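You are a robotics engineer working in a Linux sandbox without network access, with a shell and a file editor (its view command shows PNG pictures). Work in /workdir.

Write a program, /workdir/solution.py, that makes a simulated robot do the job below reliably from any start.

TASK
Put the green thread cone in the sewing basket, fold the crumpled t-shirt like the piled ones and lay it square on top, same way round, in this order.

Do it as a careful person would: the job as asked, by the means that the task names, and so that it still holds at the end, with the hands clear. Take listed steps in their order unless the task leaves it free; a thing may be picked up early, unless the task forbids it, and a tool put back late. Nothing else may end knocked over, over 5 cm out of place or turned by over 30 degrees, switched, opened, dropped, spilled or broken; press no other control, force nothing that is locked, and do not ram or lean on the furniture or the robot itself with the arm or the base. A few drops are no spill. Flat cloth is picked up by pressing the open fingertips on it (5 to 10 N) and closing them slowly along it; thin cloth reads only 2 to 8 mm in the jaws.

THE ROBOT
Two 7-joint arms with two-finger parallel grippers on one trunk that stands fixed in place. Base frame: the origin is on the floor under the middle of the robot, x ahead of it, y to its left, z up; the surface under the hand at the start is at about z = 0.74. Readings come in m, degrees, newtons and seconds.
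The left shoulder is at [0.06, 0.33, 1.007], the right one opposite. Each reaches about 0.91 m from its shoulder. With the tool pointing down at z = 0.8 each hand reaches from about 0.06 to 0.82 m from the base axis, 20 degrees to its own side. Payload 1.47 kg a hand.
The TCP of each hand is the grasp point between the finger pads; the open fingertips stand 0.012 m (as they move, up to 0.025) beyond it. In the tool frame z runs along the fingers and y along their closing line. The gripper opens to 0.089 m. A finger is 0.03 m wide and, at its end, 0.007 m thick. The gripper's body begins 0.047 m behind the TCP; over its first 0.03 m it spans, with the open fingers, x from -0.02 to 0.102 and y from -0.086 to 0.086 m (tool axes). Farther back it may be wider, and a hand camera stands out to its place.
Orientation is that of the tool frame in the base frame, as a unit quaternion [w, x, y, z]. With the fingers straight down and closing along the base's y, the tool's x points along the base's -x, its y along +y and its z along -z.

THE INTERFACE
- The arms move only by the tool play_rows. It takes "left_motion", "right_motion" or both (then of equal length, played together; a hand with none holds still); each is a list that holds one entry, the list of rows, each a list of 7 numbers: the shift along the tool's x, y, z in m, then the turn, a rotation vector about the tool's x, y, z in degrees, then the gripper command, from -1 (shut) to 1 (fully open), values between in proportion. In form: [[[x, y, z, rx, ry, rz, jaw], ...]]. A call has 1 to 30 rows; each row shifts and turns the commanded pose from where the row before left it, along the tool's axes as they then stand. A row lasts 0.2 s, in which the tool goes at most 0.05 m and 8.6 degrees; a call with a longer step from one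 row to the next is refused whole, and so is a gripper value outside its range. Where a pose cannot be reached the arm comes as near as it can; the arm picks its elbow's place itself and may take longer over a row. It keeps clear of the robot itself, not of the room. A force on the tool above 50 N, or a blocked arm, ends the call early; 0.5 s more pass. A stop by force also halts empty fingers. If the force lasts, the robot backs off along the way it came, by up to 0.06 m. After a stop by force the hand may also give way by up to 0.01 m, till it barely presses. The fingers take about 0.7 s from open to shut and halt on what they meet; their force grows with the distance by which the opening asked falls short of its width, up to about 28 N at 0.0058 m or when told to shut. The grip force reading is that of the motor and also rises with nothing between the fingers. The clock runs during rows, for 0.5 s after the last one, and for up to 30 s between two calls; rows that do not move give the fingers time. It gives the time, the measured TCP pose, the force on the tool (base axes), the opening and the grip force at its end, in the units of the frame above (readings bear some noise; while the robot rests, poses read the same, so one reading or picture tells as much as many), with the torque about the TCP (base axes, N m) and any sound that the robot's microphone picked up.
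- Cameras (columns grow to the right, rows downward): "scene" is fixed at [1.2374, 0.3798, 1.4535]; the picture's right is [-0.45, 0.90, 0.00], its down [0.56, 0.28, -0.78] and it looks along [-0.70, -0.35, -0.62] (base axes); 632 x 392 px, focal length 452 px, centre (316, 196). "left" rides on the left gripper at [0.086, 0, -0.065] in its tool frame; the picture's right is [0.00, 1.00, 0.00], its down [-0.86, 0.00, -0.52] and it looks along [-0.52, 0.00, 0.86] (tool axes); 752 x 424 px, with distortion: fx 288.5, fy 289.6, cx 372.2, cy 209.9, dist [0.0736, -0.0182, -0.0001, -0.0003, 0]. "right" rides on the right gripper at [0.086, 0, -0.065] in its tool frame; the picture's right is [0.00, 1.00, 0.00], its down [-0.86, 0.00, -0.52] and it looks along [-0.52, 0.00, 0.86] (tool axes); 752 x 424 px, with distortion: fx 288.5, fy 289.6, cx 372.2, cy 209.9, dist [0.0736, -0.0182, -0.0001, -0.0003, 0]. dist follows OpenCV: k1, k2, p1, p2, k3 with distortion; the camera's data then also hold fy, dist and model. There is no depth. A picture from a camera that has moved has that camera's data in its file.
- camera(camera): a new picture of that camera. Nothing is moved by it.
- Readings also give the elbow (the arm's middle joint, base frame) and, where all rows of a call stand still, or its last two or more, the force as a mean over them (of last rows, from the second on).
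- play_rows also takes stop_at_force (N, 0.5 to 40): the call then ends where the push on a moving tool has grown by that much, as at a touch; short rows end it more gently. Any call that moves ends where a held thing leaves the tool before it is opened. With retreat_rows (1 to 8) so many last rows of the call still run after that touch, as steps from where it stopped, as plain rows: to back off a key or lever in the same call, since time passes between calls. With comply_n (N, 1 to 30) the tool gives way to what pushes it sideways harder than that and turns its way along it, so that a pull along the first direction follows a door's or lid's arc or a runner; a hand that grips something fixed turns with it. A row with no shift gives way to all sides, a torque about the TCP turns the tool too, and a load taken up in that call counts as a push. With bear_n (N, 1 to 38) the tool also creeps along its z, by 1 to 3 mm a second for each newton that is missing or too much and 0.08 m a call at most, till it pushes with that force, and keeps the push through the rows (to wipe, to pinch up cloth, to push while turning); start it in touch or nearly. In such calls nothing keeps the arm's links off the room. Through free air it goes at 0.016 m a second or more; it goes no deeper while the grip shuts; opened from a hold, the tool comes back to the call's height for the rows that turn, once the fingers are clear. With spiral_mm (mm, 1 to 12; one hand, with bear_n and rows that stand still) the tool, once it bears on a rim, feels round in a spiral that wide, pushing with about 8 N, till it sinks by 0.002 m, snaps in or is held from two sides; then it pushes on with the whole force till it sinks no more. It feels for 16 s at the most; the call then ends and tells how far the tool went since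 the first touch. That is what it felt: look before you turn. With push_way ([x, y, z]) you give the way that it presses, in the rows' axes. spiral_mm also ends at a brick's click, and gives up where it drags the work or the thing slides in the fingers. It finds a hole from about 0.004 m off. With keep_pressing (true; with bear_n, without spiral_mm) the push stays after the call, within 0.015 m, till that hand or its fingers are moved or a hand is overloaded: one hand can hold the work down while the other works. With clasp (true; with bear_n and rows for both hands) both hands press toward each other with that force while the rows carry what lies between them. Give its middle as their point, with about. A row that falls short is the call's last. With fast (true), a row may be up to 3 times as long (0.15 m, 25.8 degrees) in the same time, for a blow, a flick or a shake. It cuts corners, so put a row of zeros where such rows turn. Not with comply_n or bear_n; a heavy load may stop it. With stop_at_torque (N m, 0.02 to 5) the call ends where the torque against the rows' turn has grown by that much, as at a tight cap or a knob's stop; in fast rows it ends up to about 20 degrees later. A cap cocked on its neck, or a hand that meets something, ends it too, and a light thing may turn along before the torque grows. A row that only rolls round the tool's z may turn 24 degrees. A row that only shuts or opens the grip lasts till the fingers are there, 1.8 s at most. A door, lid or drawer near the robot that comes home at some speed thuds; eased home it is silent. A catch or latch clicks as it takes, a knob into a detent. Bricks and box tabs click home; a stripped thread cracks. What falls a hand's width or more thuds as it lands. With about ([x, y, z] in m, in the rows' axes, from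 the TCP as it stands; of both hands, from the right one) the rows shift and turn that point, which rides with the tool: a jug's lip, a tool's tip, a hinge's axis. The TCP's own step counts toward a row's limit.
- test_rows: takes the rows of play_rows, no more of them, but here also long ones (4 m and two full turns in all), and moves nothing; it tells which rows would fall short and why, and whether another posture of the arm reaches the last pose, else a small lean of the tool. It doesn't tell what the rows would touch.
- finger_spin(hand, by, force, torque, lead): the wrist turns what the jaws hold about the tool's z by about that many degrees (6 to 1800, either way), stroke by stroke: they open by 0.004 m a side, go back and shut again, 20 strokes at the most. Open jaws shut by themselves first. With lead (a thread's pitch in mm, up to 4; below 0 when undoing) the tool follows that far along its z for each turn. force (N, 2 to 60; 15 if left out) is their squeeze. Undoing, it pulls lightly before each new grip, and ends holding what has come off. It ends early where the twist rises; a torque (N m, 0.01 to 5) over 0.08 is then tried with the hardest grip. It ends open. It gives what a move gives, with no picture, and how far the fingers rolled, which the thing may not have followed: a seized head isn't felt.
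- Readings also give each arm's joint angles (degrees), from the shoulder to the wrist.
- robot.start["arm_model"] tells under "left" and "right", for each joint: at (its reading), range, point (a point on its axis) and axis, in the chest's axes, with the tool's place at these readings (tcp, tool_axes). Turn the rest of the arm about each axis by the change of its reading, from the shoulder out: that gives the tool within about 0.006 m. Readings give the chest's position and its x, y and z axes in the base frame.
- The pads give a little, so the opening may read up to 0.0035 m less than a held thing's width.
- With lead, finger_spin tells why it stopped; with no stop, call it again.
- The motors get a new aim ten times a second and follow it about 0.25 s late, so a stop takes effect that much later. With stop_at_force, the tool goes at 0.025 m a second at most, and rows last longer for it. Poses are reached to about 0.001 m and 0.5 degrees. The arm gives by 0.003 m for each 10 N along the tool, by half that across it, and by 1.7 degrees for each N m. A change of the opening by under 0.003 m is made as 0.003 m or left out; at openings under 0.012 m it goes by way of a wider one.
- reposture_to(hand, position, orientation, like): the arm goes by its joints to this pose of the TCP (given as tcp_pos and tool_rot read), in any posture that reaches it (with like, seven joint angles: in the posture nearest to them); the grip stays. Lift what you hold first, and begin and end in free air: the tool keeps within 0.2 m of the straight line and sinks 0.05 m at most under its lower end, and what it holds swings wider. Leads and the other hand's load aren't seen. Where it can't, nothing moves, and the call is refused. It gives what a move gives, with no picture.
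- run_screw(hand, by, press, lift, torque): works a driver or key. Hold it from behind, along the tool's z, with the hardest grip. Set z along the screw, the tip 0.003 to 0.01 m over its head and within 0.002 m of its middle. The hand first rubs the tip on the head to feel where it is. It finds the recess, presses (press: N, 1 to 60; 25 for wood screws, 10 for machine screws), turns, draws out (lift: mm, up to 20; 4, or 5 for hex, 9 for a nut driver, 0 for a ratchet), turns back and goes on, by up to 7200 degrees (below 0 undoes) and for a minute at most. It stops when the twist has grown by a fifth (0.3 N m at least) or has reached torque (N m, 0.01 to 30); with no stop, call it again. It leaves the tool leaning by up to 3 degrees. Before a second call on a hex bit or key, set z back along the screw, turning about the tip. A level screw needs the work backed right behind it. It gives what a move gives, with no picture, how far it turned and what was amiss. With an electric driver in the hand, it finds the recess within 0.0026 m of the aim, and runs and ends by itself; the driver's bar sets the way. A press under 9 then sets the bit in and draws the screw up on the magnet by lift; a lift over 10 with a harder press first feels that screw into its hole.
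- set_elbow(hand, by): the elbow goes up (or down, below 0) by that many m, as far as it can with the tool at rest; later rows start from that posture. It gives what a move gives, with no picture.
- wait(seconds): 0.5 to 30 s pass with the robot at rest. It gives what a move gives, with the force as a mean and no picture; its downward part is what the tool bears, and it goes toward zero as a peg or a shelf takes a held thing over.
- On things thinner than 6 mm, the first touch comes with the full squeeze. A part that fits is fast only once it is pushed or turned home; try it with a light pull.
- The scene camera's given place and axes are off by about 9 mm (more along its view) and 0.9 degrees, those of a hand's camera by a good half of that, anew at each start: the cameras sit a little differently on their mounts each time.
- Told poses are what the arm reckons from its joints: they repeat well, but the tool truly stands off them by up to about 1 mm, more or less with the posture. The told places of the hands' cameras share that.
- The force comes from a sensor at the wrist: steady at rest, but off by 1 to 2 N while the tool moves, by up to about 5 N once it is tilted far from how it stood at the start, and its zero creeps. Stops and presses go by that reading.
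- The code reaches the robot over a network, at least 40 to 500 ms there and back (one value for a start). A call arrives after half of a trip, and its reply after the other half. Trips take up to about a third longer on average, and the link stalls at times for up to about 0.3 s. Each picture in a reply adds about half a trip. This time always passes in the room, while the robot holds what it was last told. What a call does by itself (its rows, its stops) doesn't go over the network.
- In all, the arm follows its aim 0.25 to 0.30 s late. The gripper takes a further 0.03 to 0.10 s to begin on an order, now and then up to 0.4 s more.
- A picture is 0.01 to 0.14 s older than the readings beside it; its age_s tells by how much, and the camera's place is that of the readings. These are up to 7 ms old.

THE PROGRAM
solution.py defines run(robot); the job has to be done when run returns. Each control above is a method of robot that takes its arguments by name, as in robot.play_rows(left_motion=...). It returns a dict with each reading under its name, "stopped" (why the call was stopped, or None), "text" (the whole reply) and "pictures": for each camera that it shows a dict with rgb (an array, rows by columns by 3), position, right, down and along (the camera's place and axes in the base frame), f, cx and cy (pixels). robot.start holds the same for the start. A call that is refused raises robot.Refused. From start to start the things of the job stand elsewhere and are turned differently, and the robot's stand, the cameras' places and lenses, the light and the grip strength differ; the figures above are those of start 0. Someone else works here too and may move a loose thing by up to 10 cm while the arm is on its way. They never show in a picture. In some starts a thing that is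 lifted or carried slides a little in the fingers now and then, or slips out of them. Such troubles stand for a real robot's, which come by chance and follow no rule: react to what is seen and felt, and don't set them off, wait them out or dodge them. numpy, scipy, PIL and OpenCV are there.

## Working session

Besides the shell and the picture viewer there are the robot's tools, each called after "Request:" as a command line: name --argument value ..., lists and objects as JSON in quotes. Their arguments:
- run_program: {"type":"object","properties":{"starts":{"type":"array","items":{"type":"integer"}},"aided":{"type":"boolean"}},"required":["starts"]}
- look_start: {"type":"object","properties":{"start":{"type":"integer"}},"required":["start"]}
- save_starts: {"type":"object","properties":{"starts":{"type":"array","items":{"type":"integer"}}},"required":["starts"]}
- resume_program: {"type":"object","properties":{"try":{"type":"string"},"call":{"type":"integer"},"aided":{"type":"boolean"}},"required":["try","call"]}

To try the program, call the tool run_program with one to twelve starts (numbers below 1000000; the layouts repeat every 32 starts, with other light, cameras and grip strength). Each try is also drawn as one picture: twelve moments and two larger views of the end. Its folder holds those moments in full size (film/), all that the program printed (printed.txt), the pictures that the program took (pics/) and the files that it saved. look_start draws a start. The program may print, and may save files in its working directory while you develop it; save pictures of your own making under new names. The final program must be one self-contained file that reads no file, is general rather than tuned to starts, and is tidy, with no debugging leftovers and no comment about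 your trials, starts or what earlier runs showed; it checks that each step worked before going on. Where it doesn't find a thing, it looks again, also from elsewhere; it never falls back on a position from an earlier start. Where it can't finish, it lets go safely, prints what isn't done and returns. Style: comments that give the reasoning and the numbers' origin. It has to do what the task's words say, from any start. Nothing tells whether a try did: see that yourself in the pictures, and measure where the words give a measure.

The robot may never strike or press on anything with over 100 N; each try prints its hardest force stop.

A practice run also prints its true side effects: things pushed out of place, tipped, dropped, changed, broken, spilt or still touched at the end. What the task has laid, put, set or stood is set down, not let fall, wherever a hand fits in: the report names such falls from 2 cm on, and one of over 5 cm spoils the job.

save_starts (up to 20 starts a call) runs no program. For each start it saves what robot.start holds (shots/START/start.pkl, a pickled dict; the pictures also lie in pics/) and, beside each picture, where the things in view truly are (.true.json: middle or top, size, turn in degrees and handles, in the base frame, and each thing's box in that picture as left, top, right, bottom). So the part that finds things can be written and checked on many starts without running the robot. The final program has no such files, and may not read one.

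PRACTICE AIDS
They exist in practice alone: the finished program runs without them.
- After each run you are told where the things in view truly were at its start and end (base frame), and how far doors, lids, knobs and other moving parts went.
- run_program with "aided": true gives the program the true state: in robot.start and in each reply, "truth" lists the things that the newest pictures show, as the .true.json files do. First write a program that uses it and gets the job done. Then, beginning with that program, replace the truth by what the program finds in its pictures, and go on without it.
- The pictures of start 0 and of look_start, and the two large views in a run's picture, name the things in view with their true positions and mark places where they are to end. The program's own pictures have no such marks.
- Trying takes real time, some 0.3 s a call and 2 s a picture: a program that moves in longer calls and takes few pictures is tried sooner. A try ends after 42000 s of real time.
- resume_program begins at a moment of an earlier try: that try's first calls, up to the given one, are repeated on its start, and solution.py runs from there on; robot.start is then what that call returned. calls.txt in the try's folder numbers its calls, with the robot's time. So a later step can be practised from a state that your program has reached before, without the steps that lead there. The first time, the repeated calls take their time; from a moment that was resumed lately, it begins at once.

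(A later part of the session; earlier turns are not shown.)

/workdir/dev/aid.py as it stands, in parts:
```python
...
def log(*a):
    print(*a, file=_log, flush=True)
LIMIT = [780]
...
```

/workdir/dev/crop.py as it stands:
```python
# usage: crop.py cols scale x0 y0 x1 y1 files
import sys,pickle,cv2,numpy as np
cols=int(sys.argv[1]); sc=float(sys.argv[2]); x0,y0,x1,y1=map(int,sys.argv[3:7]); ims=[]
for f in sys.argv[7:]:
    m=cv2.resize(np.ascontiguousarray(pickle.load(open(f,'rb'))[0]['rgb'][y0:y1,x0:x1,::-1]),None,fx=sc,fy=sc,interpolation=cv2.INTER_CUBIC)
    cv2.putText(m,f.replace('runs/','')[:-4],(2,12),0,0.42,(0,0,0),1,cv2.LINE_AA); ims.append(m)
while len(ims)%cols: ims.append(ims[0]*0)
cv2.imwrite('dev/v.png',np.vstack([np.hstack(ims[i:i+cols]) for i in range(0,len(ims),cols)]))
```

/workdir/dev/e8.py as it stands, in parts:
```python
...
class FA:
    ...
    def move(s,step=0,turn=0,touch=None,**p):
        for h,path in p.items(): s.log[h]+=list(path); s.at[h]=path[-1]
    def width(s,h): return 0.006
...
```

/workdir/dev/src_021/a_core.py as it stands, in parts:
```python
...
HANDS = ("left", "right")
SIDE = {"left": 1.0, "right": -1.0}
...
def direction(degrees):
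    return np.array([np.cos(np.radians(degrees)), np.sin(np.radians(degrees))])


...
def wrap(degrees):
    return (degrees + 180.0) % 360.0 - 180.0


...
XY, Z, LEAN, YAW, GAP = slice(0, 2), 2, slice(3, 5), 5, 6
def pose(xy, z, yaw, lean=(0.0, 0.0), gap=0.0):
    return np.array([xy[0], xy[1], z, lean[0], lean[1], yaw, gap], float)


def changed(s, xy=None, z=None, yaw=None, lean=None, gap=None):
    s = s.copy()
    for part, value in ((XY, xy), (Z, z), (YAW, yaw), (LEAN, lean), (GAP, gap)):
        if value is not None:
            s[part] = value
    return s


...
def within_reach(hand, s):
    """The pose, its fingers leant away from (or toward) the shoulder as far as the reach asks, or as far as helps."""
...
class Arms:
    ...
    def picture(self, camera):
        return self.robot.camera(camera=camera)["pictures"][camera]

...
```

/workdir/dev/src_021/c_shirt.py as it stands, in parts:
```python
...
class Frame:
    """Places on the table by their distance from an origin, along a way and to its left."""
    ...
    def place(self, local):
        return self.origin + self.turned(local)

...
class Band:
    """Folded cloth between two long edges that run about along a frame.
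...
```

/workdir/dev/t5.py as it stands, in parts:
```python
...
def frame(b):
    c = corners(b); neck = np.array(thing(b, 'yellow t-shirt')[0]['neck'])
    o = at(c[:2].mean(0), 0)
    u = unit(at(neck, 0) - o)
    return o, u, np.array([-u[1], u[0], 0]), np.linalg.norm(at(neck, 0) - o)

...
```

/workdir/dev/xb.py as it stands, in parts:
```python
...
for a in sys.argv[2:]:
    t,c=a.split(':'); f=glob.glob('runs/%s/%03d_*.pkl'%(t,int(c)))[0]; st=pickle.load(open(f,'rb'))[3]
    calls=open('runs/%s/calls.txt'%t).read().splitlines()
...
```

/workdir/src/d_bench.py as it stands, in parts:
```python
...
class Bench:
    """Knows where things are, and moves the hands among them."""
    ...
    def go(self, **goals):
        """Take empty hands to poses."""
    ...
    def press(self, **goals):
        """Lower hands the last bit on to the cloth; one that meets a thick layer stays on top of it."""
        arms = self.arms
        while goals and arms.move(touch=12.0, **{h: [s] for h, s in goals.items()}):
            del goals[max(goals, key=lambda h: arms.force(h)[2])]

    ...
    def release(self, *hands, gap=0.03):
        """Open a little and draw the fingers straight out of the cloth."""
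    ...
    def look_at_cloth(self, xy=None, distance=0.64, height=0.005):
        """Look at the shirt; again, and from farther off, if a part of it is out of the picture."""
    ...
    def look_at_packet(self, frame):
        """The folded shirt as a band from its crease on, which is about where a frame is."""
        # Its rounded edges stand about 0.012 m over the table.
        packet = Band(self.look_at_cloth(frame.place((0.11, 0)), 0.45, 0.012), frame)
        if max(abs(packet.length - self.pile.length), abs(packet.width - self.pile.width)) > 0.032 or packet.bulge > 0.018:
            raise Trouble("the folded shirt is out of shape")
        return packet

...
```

```bash
cd /workdir; sed -n '33,$p' runs/022_start3/log.txt | grep -v "go_alone\|untwist" | cut -c1-230; ls runs/022_start3/*.pkl; C=shirt H=125 W=125 python3 dev/mp.py 3 1.35 $(ls runs/022_start3/*.pkl | grep "lenient\|lambda\|lies")
```

```text
   FIT score 1.02 hem 1 sleeves 1 area 0.136 angle -0 face_up False [0.346 0.002]
   PAIR [195, 103] (11, [([0.0, -0.0, 180.0], [12.0, 19.0, 180.0]), ([0.0, -0.0, 180.0], [0.0, 25.0, 180.0])])
   PAIR [36, 78] (59, [([10.0, -0.0, 180.0], [10.0, 25.0, 180.0]), ([29.0, 8.0, 195.0], [29.0, 33.0, 195.0])])
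30 play pinch:892 t=365.6 r=12 l[0.683 0.189 0.787] F[-0.1  0.  -0.1] w0.0400 j[10 45  4 82 -4 53 15] r[0.362 0.143 0.784] F[ 0.  -0.9  0.6] w0.0400 j[ 51  31   7 106  -6  42  62]
31 play press:884 t=367.2 r=13 l[0.684 0.189 0.769] F[-0.4  0.4  3.5] w0.0400 j[10 46  4 82 -4 51 15] r[0.362 0.144 0.767] F[-0.6 -1.   4.2] w0.0400 j[ 51  33   7 106  -6  40  62]
32 play pinch:899 t=368.9 r=20 l[0.684 0.172 0.77 ] F[0.1 0.9 4.2] w0.0027 j[11 47  4 81 -4 52 16] r[0.363 0.128 0.768] F[0.2 0.2 4.8] w0.0040 j[ 50  31   7 110  -6  39  61]
33 play fold:1462 t=372.2 r=37 l[0.68  0.023 0.791] F[0.  0.3 0.5] w0.0025 j[ 36  59  -6  58 -19  66  42] r[0.361 0.056 0.773] F[ 0.1 -1.   1. ] w0.0035 j[ 13  22  38 138  33   6  15]
34 play fold:1465 t=374.9 r=21 l[0.678 0.003 0.788] F[-0.1  0.1  0. ] w0.0205 j[ 38  60  -6  56 -19  65  43] r[0.362 0.036 0.773] F[ 0.2 -0.8  1.2] w0.0195 j[  8  21  41 141  35   6  11]
35 play release:916 t=377.3 r=11 l[ 0.666 -0.013  0.895] F[-0.1 -0.3 -0.1] w0.0295 j[ 40  52  -6  55 -19  73  42] r[0.361 0.016 0.879] F[ 0.  -1.2  0.9] w0.0295 j[ -1  -4  46 141  43  30  10]
40 came lenient_run:1875 right [([[0.346, -0.148, 0.753], [0.344, 0.043, 0.758], [0.655, 0.057, 0.774], [0.669, -0.157, 0.741]], [0.767, -0.001, 0.742], 0.72)]
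   FIT score 0.65 hem 0 sleeves 0 area 0.108 angle -1 face_up False [0.345 0.003]
   EDGE 1 86 [0.088 0.092 0.101 0.102 0.103]
   PAIR [32, 78] (67, [([29.0, -8.0, 164.0], [28.0, -33.0, 164.0]), ([20.0, -0.0, 179.0], [19.0, -25.0, 179.0])])
   PAIR [197, 100] (11, [([0.0, -0.0, 179.0], [-1.0, -25.0, 179.0]), ([0.0, -0.0, 179.0], [14.0, -18.0, 179.0])])
42 play pinch:892 t=393.4 r=5 l[ 0.362 -0.141  0.786] F[-0.2  0.1  0. ] w0.0395 j[ 30  35  30 106 -24  46  72] r[ 0.685 -0.19   0.829] F[ 0.4 -0.9  0.7] w0.0400 j[-12  47  36  80 -29  62  30]
43 play pinch:892 t=394.5 r=4 l[ 0.362 -0.141  0.786] F[-0.1  0.  -0.1] w0.0395 j[ 30  35  30 106 -24  46  72] r[ 0.685 -0.19   0.786] F[ 0.3 -1.2  0.8] w0.0400 j[-11  50  33  81 -30  58  30]
44 play press:884 t=396.1 r=11 l[ 0.362 -0.142  0.767] F[0.  0.2 1.3] w0.0395 j[ 31  37  29 106 -25  43  73] r[ 0.686 -0.189  0.769] F[-0.7 -0.9  5.1] w0.0400 j[-11  52  33  81 -31  56  31]
45 play pinch:899 t=397.8 r=18 l[ 0.363 -0.124  0.767] F[-0.1 -0.4  2.4] w0.0032 j[ 29  35  29 109 -25  42  71] r[ 0.687 -0.172  0.77 ] F[ 0.1 -1.7  5.3] w0.0045 j[ -8  53  32  79 -31  57  32]
46 play fold:1462 t=402.0 r=45 l[ 0.364 -0.039  0.776] F[-0.3  0.1  0.5] w0.0032 j[ -9  27  51 142  -8   6  43] r[ 0.684 -0.013  0.789] F[ 0.1 -0.7  0.3] w0.0040 j[ 24  62  20  54 -43  71  52]
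47 play fold:1465 t=403.9 r=16 l[ 0.365 -0.019  0.775] F[ 0.   0.1 -0.1] w0.0205 j[-15  27  54 144  -8   5  40] r[0.684 0.005 0.788] F[ 0.3 -0.8  0.4] w0.0200 j[ 24  64  22  53 -46  71  54]
48 play release:916 t=406.0 r=13 l[0.365 0.002 0.881] F[ 0.   0.4 -0.2] w0.0305 j[-62  22 102 145  -5  24  41] r[0.671 0.02  0.895] F[ 0.2 -0.7  0.5] w0.0300 j[ 26  54  24  53 -43  78  51]
53 came lenient_run:1875 right [([[0.349, -0.015, 0.758], [0.346, 0.047, 0.759], [0.651, 0.056, 0.773], [0.691, -0.041, 0.762]], [0.767, -0.001, 0.742], 0.52)]
   FIT score 0.33 hem 0 sleeves 0 area 0.075 angle 2 face_up False [ 0.343 -0.016]
   EDGE -1 85 [0.055 0.06  0.072 0.078 0.079]
   BAND [0.343 0.014] -1.4 length 0.435 width 0.178 bulge 0.004
   PAIR [102, 96] (38, [([0.0, 0.0, 269.0], [-3.0, -8.0, 269.0]), ([0.0, 20.0, 89.0], [-8.0, 28.0, 89.0])])
55 play pinch:892 t=420.1 r=5 l[0.348 0.077 0.786] F[-0.2  0.  -0.2] w0.0395 j[-11   7  51 146 -11  30 138] r[ 0.344 -0.046  0.789] F[-0.3 -0.6  0.9] w0.0395 j[  7   4  37 151  46  16  92]
56 play press:884 t=421.7 r=10 l[0.349 0.076 0.768] F[-0.5  0.7  4.7] w0.0395 j[ -8  12  47 146 -20  27 144] r[ 0.346 -0.046  0.771] F[ 0.1 -1.3  5.8] w0.0400 j[  7   9  37 151  47  11  89]
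57 play pinch:899 t=423.4 r=21 l[0.366 0.076 0.769] F[-1.5  0.6  5.8] w0.0045 j[ -8  14  45 144 -21  28 144] r[ 0.364 -0.046  0.772] F[-1.8 -0.8  8.1] w0.0027 j[  8  11  35 148  43  12  90]
58 play fold:1462 t=430.3 r=64 l[0.686 0.071 0.808] F[-0.2  0.  -0.4] w0.0045 j[  2  62  36  56 -24  73 119] r[ 0.685 -0.056  0.81 ] F[-0.2 -0.7  1. ] w0.0027 j[  3  62  23  55   8  71 104]
59 play fold:1462 t=431.3 r=11 l[0.692 0.071 0.789] F[-0.3  0.2 -0.1] w0.0045 j[  2  64  35  55 -24  72 118] r[ 0.692 -0.056  0.792] F[-0.1 -0.9  1. ] w0.0027 j[  4  64  23  54   8  70 103]
60 play fold:1465 t=433.3 r=16 l[0.711 0.071 0.791] F[-0.2  0.   0.1] w0.0205 j[  2  64  35  55 -24  67 117] r[ 0.71  -0.057  0.792] F[ 0.2 -0.9  1.2] w0.0200 j[  3  64  23  54   9  65 101]
61 play release:916 t=435.4 r=13 l[0.711 0.08  0.9  ] F[-0.2  0.2 -0.1] w0.0305 j[ -2  54  39  58 -23  71 118] r[ 0.714 -0.081  0.895] F[-0.1 -0.9  1.1] w0.0300 j[ -1  53  24  59  11  68 101]
66 came <lambda>:1880 right [([[0.714, -0.015, 0.746], [0.716, 0.029, 0.746], [0.607, 0.052, 0.764], [0.647, -0.042, 0.755]], [0.724, -0.006, 0.742], 0.27)]
   BAND [0.512 0.011] -3.8 length 0.222 width 0.179 bulge 0.005
70 came see_pile:1555 right [([[0.714, -0.015, 0.746], [0.716, 0.029, 0.746], [0.607, 0.052, 0.764], [0.647, -0.042, 0.755]], [0.724, -0.006, 0.742], 0.27)]
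   PILE [ 0.67  -0.394] -10.6 0.220 0.183
   PLACES [ 0.67  -0.394] -11 -> [ 0.646 -0.256] 10 [0.52 0.  ] awk 0.00
73 play spin:1681 t=454.3 r=8 r[0.612 0.005 0.79 ] F[-0.1 -0.8  0.3] w0.0887 j[ 43  47 -16  80  14  55  84]
74 play spin:1682 t=456.6 r=23 r[0.614 0.006 0.764] F[ 0.1 -1.1  2.9] w0.0887 j[ 42  50 -15  79  15  53  84] 
   !! stopped in row 1 (right hand): the force on the tool changed by as much as was asked; the commanded pose now lies on the row's line, as far along as the tool got
75 play spin:1685 t=463.3 r=89 r[0.531 0.001 0.763] F[ 0.9 -0.7  3.4] w0.0887 j[ 16  38  21 102 -19  43 -70]
76 play spin:1685 t=464.2 r=11 r[0.529 0.    0.763] F[ 0.9 -0.7  3.5] w0.0887 j[ 15  38  22 103 -20  43 -75]
77 play spin:1686 t=466.3 r=12 r[ 0.528 -0.001  0.861] F[-0.3 -1.   0.6] w0.0887 j[ 13  28  26 100 -15  55 -78]
81 play slide:1600 t=476.6 r=1 r[ 0.675 -0.538  0.824] F[ 0.  -1.   0.5] w0.0740 j[-15  47 -13  72  26  67  65]
82 play slide:1601 t=479.8 r=2 r[ 0.674 -0.538  0.764] F[ 0.1 -0.5  0.7] w0.0740 j[-15  52 -12  74  28  61  63]
83 play slide:1603 t=484.7 r=7 r[ 0.697 -0.363  0.764] F[ 0.1 -1.4  0.6] w0.0740 j[-3 51 -7 76 23 60 60]
84 play slide:1605 t=486.6 r=2 r[ 0.702 -0.393  0.883] F[ 0.  -0.8  0.4] w0.0740 j[-5 45 -8 66 20 76 62]
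   SLID [ 0.646 -0.256] 10 goal [ 0.646 -0.256] 10
87 came see_pile:1555 right [([[0.43, 0.02, 0.744], [0.426, -0.026, 0.747], [0.534, -0.047, 0.761], [0.495, 0.048, 0.755]], [0.42, 0.012, 0.742], 0.27)]
   PILE [ 0.644 -0.254] 13.4 0.220 0.182
91 came <lambda>:1880 right [([[0.43, 0.02, 0.744], [0.426, -0.026, 0.747], [0.534, -0.047, 0.761], [0.495, 0.048, 0.755]], [0.42, 0.012, 0.742], 0.27)]
   BAND [ 0.628 -0.003] 176.7 length 0.221 width 0.182 bulge 0.002
93 play take:1712 t=501.7 r=4 l[0.45  0.096 0.812] F[-0.2  0.1 -0.1] w0.0500 j[  28   10    2  135    5   32 -132] r[ 0.439 -0.08   0.813] F[ 0.2 -1.   0.9] w0.0512 j[  22    9   10  135    2   31 -120]
94 play press:884 t=504.3 r=14 l[0.451 0.096 0.768] F[-0.6  0.3  3.6] w0.0505 j[  28   16    3  136    6   24 -133] r[ 0.44  -0.08   0.769] F[-0.3 -0.8  3.7] w0.0515 j[  23   16   10  136    0   24 -120]
95 play take:1714 t=512.6 r=130 l[0.458 0.082 0.77 ] F[0.  0.5 6.8] w0.0060 j[  17   16   14  139   22   14 -149] r[ 0.448 -0.065  0.772] F[1.  1.2 7. ] w0.0040 j[  13   16   20  141   12   10 -132]
96 play lay:1727 t=515.7 r=37 l[0.509 0.087 0.9  ] F[-0.1  0.  -0.6] w0.0047 j[   8    9    9  124   46   48 -132] r[ 0.498 -0.079  0.9  ] F[-0.1 -0.7  0.6] w0.0035 j[   0    6   20  129   49   42 -128]
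97 came lay:1727 scene [([[0.458, 0.032, 0.862], [0.463, -0.039, 0.886], [0.493, -0.012, 0.762], [0.514, 0.051, 0.828]], [0.437, 0.033, 0.849], 0.2)]
98 play lay:1727 t=520.7 r=51 l[ 0.494 -0.198  0.994] F[-0.1  0.2 -0.7] w0.0045 j[ 32  20  19 106  72  18 -77] r[ 0.533 -0.371  0.995] F[-0.1 -1.1  1.5] w0.0035 j[ -26   24    1   91   41  103 -119]
99 came lay:1727 scene [([[0.496, -0.286, 0.99], [0.513, -0.31, 1.0], [0.452, -0.283, 0.745], [0.514, -0.245, 0.928]], [0.47, -0.282, 0.954], 0.13)]
100 play lay:1737 t=524.1 r=43 l[ 0.589 -0.175  0.945] F[-0.2  0.  -0.4] w0.0045 j[ 30  33  13  92  64  25 -62] r[ 0.628 -0.348  0.946] F[-0.4 -0.3  1.4] w0.0035 j[-20  42   2  70  42  99 -98]
101 came lay:1737 scene [([[0.598, -0.261, 0.946], [0.616, -0.286, 0.948], [0.483, -0.264, 0.741], [0.593, -0.225, 0.876]], [0.555, -0.252, 0.915], 0.17)]
102 play lay:1737 t=527.1 r=48 l[ 0.687 -0.154  0.817] F[-0.2 -0.2  0.2] w0.0040 j[ 32  60   2  64  55  35 -20] r[ 0.722 -0.324  0.818] F[-0.1 -0.7  1. ] w0.0035 j[-11  60  -4  57  46  83 -66]
103 came lay:1737 scene [([[0.731, -0.225, 0.816], [0.735, -0.266, 0.817], [0.519, -0.258, 0.748], [0.657, -0.214, 0.79]], [0.66, -0.219, 0.839], 0.25)]
104 play release:916 t=529.7 r=25 l[ 0.678 -0.12   0.911] F[-0.2  0.3  0.1] w0.0205 j[ 31  45  -2  74  54  40 -18] r[ 0.721 -0.359  0.913] F[-0.1 -1.4  1.3] w0.0205 j[-15  52  -4  56  45  88 -64]
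108 came lies_well:1743 right [([[0.735, -0.228, 0.803], [0.741, -0.26, 0.797], [0.522, -0.259, 0.744], [0.657, -0.215, 0.79]], [0.653, -0.228, 0.834], 0.26)]
   WELL False
   TROUBLE the shirt does not lie square on the pile run experiment run
runs/022_start3/004_run.pkl
runs/022_start3/016_run.pkl
runs/022_start3/028_run.pkl
runs/022_start3/040_lenient_run.pkl
runs/022_start3/053_lenient_run.pkl
runs/022_start3/066_<lambda>.pkl
runs/022_start3/070_see_pile.pkl
runs/022_start3/087_see_pile.pkl
runs/022_start3/091_<lambda>.pkl
runs/022_start3/097_lay.pkl
runs/022_start3/099_lay.pkl
runs/022_start3/101_lay.pkl
runs/022_start3/103_lay.pkl
runs/022_start3/108_lies_well.pkl
```

View /workdir/dev/v.png

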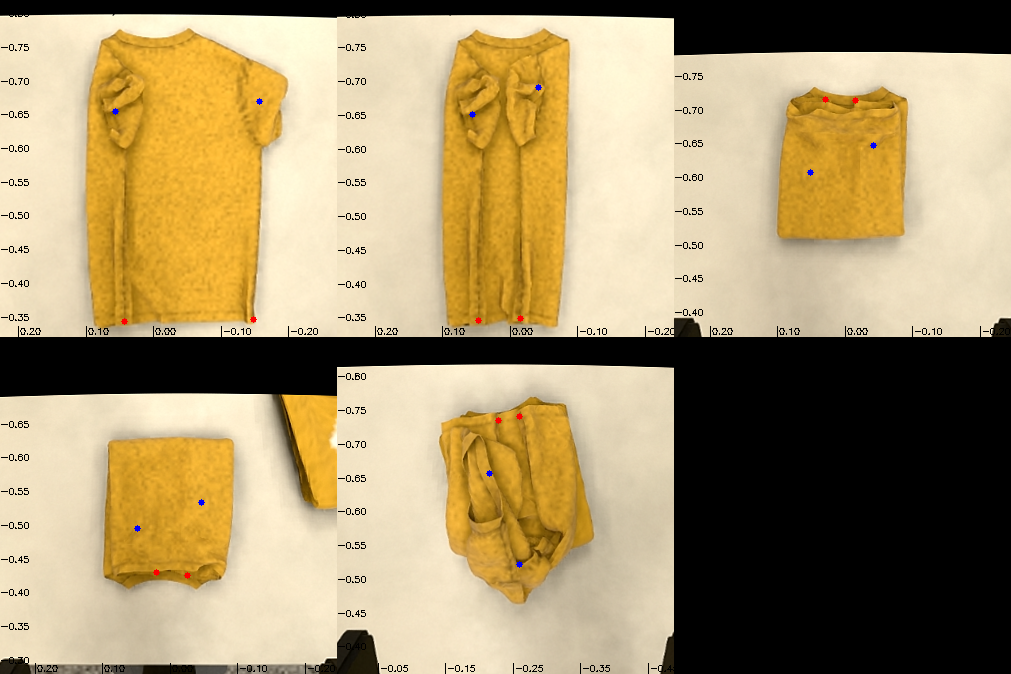

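```bash
cd /workdir; python3 dev/crop.py 2 2.2 60 130 380 390 runs/022_start3/*_lay.pkl
```

```text
(no output)
```

View /workdir/dev/v.png

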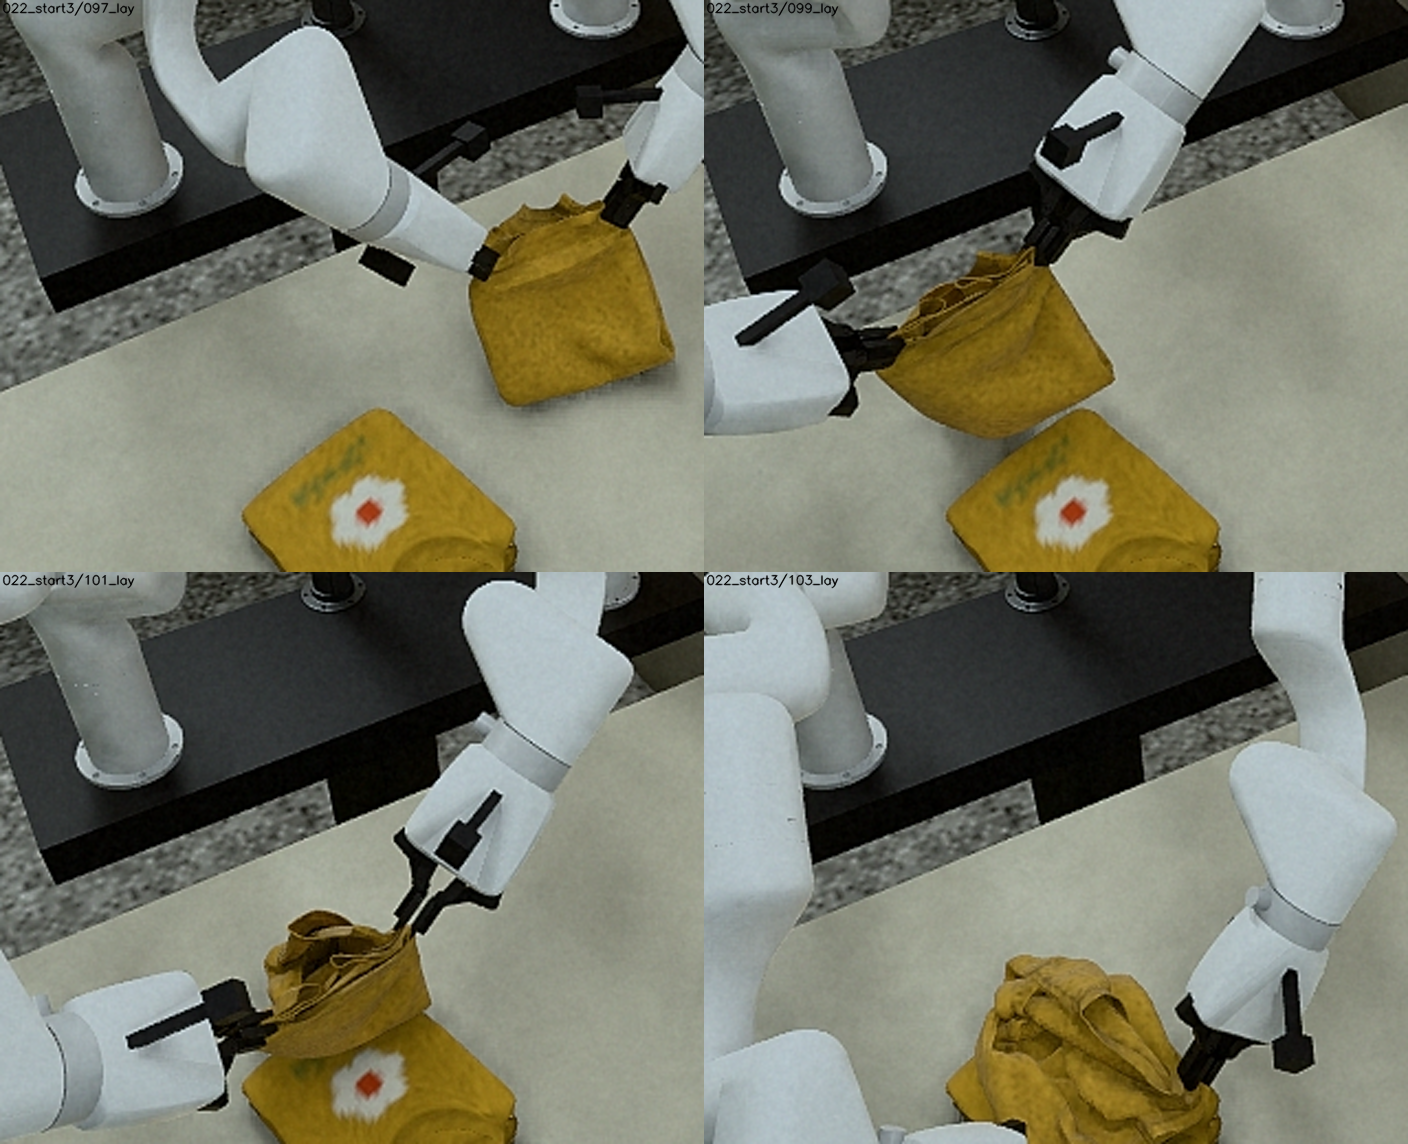

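```bash
cd /workdir; sed -n 258,266p runs/022_start3/calls.txt; python3 - <<'E'
p='dev/xb.py'; s=open(p).read()
s=s.replace("t,c=a.split(':'); f=glob","t,c=a.split(':')[:2]; f=glob")
open(p,'w').write(s)
E
cat > dev/x/lib3.py <<'E'
Bench.look_at_packet = lambda self, frame: Band(self.look_at_cloth(frame.place((0.11, 0)), 0.45, 0.012), frame)
def corner_paths(bench, packet, slant, bite, from_end, gap0, h0, h1, push, scoop=0):
    paths = {}
    for hand in HANDS:
        yaw = wrap(packet.frame.angle + 180.0) + 180.0 - SIDE[hand] * (180.0 - slant)
        inward = -SIDE[hand] * direction(yaw + 90.0)
        pinned = packet.frame.place((packet.length - from_end, -SIDE[hand] * (packet.width / 2 - bite)))
        def at(low, gap, lean):
            r = np.radians(lean)
            return within_reach(hand, pose(low + inward * gap / 2 * np.cos(r), bench.table - push + (gap / 2 + 0.007) * np.sin(r), yaw, lean * inward, gap))
        P = []
        if scoop:
            P = [at(pinned - inward * d, gap0, scoop) for d in np.linspace(0.06, 0.005, 6)]
            P += [at(pinned - inward * 0.005, g, scoop) for g in np.linspace(gap0, 0.012, 4)[1:]]
        else:
            for k in np.linspace(0, 1, 7):
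                gap = gap0 + k * (0.012 - gap0)
                lean = np.degrees(np.arcsin((h0 + k * (h1 - h0)) / (gap + 0.007)))
                P.append(at(pinned - inward * gap * np.cos(np.radians(lean)), gap, lean))
        paths[hand] = P + [changed(P[-1], gap=0.0)]
    return paths
def trial(bench, frame, name, keep=False, step=0.007, **k):
    arms = bench.arms
    packet = bench.look_at_packet(frame)
    paths = corner_paths(bench, packet, **k)
    bench.go(**{h: changed(p[0], z=p[0][Z] + 0.04) for h, p in paths.items()})
    bench.press(**{h: p[0] for h, p in paths.items()})
    arms.move(step=step, **{h: p[1:] for h, p in paths.items()})
    w0 = [arms.width(h) for h in HANDS]
    low = dict(arms.at)
    arms.move(step=0.02, **{h: [changed(s, z=s[Z] + 0.06, xy=s[XY] - 0.01 * packet.frame.up)] for h, s in low.items()})
    log('   TRIAL', name, k, w0, [arms.width(h) for h in HANDS])
    for h in HANDS: arms.picture(h)
    if keep: return packet
    arms.move(step=0.02, **{h: [changed(s, z=s[Z] + 0.008)] for h, s in low.items()})
    bench.release(*HANDS)
    return packet
E
cat dev/x/lib3.py > dev/x/x22.py; cat >> dev/x/x22.py <<'E'
def experiment(bench, key):
    f = Frame((0.628, -0.003), 176.7)
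    trial(bench, f, 'T1', slant=25, bite=0.034, from_end=0.048, gap0=0.056, h0=0.005, h1=0.010, push=0.002)
    trial(bench, f, 'T2', slant=45, bite=0.032, from_end=0.052, gap0=0.062, h0=0.005, h1=0.010, push=0.002)
    trial(bench, f, 'T3', slant=45, bite=0.034, from_end=0.052, gap0=0.055, h0=0, h1=0, push=0.001, scoop=33)
    trial(bench, f, 'T4', slant=85, bite=0.028, from_end=0.052, gap0=0.062, h0=0.005, h1=0.010, push=0.002)
    bench.look_at_packet(f)
LIMIT[0] = 700
E
python3 dev/xb.py dev/x/x22.py 022_start3:91
```

```text
258 490.5 s play_rows
259 490.7 s camera
260 491.1 s test_rows
261 493.6 s play_rows
262 494.8 s reposture_to
263 495.0 s camera
264 495.4 s test_rows
265 501.7 s play_rows
266 504.3 s play_rows
```

Request:
resume_program --try "022_start3" --call 263 --aided true

```text
start 3: the program ran to its end; ended at 542 s after 22 calls; force stops 0; side effects: tee pile was pushed out of place; picture: runs/023_start3/film.png
truly, at the start (base frame, m): green thread cone middle [0.373, -0.266, 0.783], turned 61.0 degrees; tee basket top [0.499, 0.402, 0.744], turned -120.0 degrees; yellow t-shirt middle [0.598, -0.012, 0.764], its own corners (two of the hem, then the upper outer ends) [[0.586, 0.017, 0.741], [0.577, -0.007, 0.741], [0.628, -0.057, 0.741], [0.515, -0.007, 0.747]], the middle of its top edge [0.658, -0.003, 0.75], 23% lying open; sewing basket middle [0.499, 0.402, 0.765], turned -120.0 degrees
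truly, at the end (base frame, m): green thread cone middle [0.496, 0.407, 0.787], turned 136.0 degrees; tee basket top [0.5, 0.402, 0.744], turned -120.0 degrees; yellow t-shirt middle [0.526, 0.005, 0.752], its own corners (two of the hem, then the upper outer ends) [[0.43, 0.015, 0.744], [0.422, -0.028, 0.747], [0.533, -0.042, 0.761], [0.493, 0.052, 0.756]], the middle of its top edge [0.416, 0.009, 0.742], 25% lying open; sewing basket middle [0.5, 0.402, 0.765], turned -120.0 degrees; folded yellow t-shirt middle [0.647, -0.256, 0.771], turned -76.0 degrees; folded yellow t-shirt middle [0.659, -0.253, 0.75], turned -78.0 degrees
Not done: no way for the left and the right hand
```

```bash
cd /workdir; cut -c1-260 runs/023_start3/log.txt; ls runs/023_start3/*.pkl; python3 dev/crop.py 2 1.6 200 120 560 424 runs/023_start3/*_trial.pkl
```

```text
1 wait run:1861 t=496.3 r=1
resumed 022_start3:91
3 play go_alone:779 t=497.8 r=1 l[0.42  0.381 1.065] F[-0.1  0.  -0.1] w0.0887 j[ -8 -23   0 123   0  79  17] r[0.459 0.003 1.101] F[ 0.1 -0.8  0.1] w0.0880 j[ 21  -3  23 102 -12  68  48]
4 repo untwist:289 t=499.1 r=1 r[0.459 0.003 1.101] F[ 0.2 -0.9  0.1] w0.0880 j[ 21  -3  23 102 -12  68  48]
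5 came <lambda>:1871 right [([[0.43, 0.02, 0.744], [0.426, -0.026, 0.747], [0.534, -0.047, 0.761], [0.495, 0.048, 0.755]], [0.42, 0.012, 0.742], 0.27)]
   BAND [ 0.628 -0.003] 176.5 length 0.221 width 0.181 bulge 0.002
7 play trial:1896 t=506.1 r=5 l[0.45  0.093 0.805] F[-0.1  0.1  0.2] w0.0555 j[  28   11    2  135    4   31 -131] r[ 0.438 -0.076  0.806] F[-0.2 -0.8  1.1] w0.0560 j[  22   11   11  135    0   31 -119]
8 play press:884 t=508.4 r=28 l[0.451 0.092 0.768] F[-0.6  0.1  4. ] w0.0560 j[  28   17    3  135    4   24 -131] r[ 0.439 -0.075  0.768] F[-0.6 -1.6  4. ] w0.0565 j[  22   17   10  136   -2   24 -117]
9 play trial:1898 t=515.5 r=264 l[0.454 0.082 0.767] F[-0.7  0.9  3.8] w0.0067 j[ -31   31   60  146   35   -6 -174] r[ 0.444 -0.065  0.768] F[ 0.  -2.   5.8] w0.0065 j[ -24   30   56  149   20  -14 -150]
10 play trial:1901 t=517.2 r=51 l[0.464 0.082 0.825] F[-0.1  0.  -0.4] w0.0067 j[ -45   22   72  146   22    5 -158] r[ 0.454 -0.066  0.826] F[ 0.2 -1.   0.1] w0.0045 j[ -41   20   72  149   20   -2 -146]
   TRIAL T1 {'slant': 25, 'bite': 0.034, 'from_end': 0.048, 'gap0': 0.056, 'h0': 0.005, 'h1': 0.01, 'push': 0.002} [0.0067, 0.0065] [0.0067, 0.0045]
11 came trial:1903 left [([[0.433, 0.024, 0.77], [0.429, -0.036, 0.782], [0.535, -0.041, 0.765], [0.499, 0.047, 0.784]], [0.424, 0.011, 0.769], 0.23)]
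12 came trial:1903 right [([[0.433, 0.024, 0.77], [0.429, -0.036, 0.781], [0.535, -0.041, 0.765], [0.499, 0.047, 0.784]], [0.424, 0.011, 0.769], 0.23)]
13 play trial:1905 t=519.1 r=44 l[0.454 0.082 0.773] F[0.1 0.5 0.7] w0.0067 j[ -34   30   59  148   12   -6 -154] r[ 0.444 -0.066  0.775] F[ 0.6 -1.9  2.8] w0.0045 j[ -26   28   57  150   18  -13 -148]
14 play release:916 t=521.2 r=37 l[0.444 0.107 0.875] F[-0.1  0.3  0. ] w0.0295 j[ -84   22  107  152   10   13 -147] r[ 0.431 -0.088  0.877] F[ 0.4 -0.8  0.3] w0.0295 j[ -89   17  118  154   18    8 -142]
16 play go_alone:779 t=527.5 r=7 l[0.42  0.381 1.065] F[-0.2  0.1 -0.3] w0.0867 j[-144   29  146  123  -16   82   33] r[0.46  0.004 1.102] F[ 0.5 -1.1  0. ] w0.0887 j[-110    3  155  102  -15   68   50]
17 repo untwist:289 t=531.2 r=4 r[0.459 0.004 1.102] F[ 0.2 -0.9  0.1] w0.0887 j[-131    3  176  102  -14   68   49]
18 repo untwist:289 t=535.0 r=3 l[0.42  0.381 1.066] F[-0.1  0.2 -0.3] w0.0867 j[ -8 -22   0 123   0  80  17]
19 came <lambda>:1871 right [([[0.43, 0.015, 0.744], [0.422, -0.028, 0.747], [0.533, -0.042, 0.761], [0.493, 0.052, 0.756]], [0.416, 0.009, 0.742], 0.25)]
   BAND [0.625 0.002] 178.6 length 0.218 width 0.180 bulge 0.003
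20 play trial:1896 t=536.3 r=1 l[0.42  0.381 1.066] F[-0.1  0.2 -0.3] w0.0867 j[ -8 -22   0 123   0  80  17] r[0.459 0.004 1.101] F[ 0.6 -0.8  0.1] w0.0887 j[-131    3  176  102  -14   68   49]
21 repo trial:1896 t=537.3 r=1 l[0.42  0.381 1.066] F[-0.1  0.1 -0.2] w0.0867 j[ -8 -22   0 123   0  80  17]
22 repo trial:1896 t=541.6 r=5 r[ 0.42  -0.359  1.065] F[ 0.1 -0.8  0.4] w0.0887 j[ -5 -23   0 123   0  80  20]
   TROUBLE no way for the left and the right hand go trial experiment
runs/023_start3/005_<lambda>.pkl
runs/023_start3/011_trial.pkl
runs/023_start3/012_trial.pkl
runs/023_start3/019_<lambda>.pkl
```

View /workdir/dev/v.png

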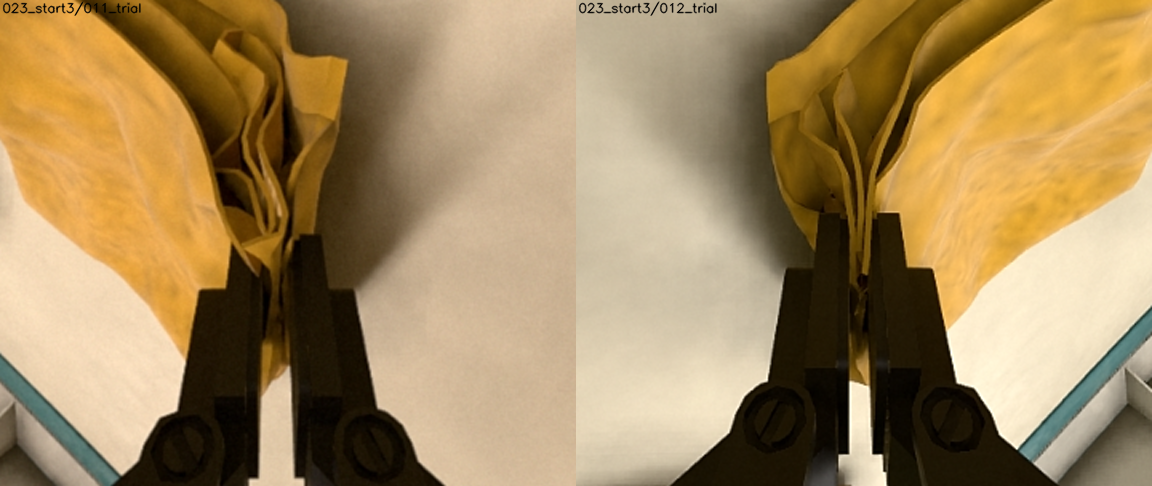

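```bash
cd /workdir; ls; ls src dev dev/x runs 2>/dev/null | head -150; wc -l src/*
```

```text
dev
pics
runs
shots
solution.py
src
start0
dev:
aid.py
all.sh
build.sh
c1.py
crop.py
dbg.py
ds.pkl
ds.py
e1.py
e2.py
e3.py
e4.py
e5.py
e6.py
e7.py
e8.py
f1.py
f2.py
f3.py
h1.py
ik.py
k1.py
k2.py
lay.py
layouts.pkl
lib.py
list.txt
m0.png
m1.png
m1.py
m2.png
m2.py
m3.png
mock.py
mont.py
mp.py
o1.py
seq.py
show.py
src_011
src_012
src_021
stack.py
t1.py
t2.py
t3.py
t4.py
t5.py
t6.py
truth.pkl
truth.py
v.png
v1.png
v2.png
v3.png
variants.py
x
xb.py
xmock.py

dev/x:
lib.py
lib2.py
lib3.py
x1.py
x2.py
x20.py
x21.py
x22.py
x3.py
x4.py
x5.py
x6.py

runs:
002_start1
004_start1
005_start1
006_start1
006_start13
007_start1
007_start10
007_start13
007_start17
007_start23
007_start7
008_start1
008_start10
008_start11
008_start13
008_start17
008_start23
008_start7
008_start9
009_start0
009_start16
009_start22
009_start26
010_start0
010_start1
010_start10
010_start13
010_start16
010_start21
010_start22
010_start26
010_start27
010_start3
010_start4
010_start7
011_start0
011_start1
011_start10
011_start13
011_start16
011_start21
011_start22
011_start26
011_start27
011_start3
011_start4
011_start7
012_start0
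012_start1
012_start10
012_start13
012_start16
012_start21
012_start22
012_start26
012_start27
012_start3
012_start4
012_start7
013_start3
014_start3
015_start3
016_start3
017_start3
018_start3
019_start3
020_start3
021_start3
022_start3
023_start3

src:
a_core.py
b_see.py
  303 src/a_core.py
  174 src/b_see.py
  225 src/c_shirt.py
  373 src/d_bench.py
  127 src/e_cone.py
  215 src/f_spread.py
  111 src/g_fold.py
  248 src/h_stack.py
 1776 total
```

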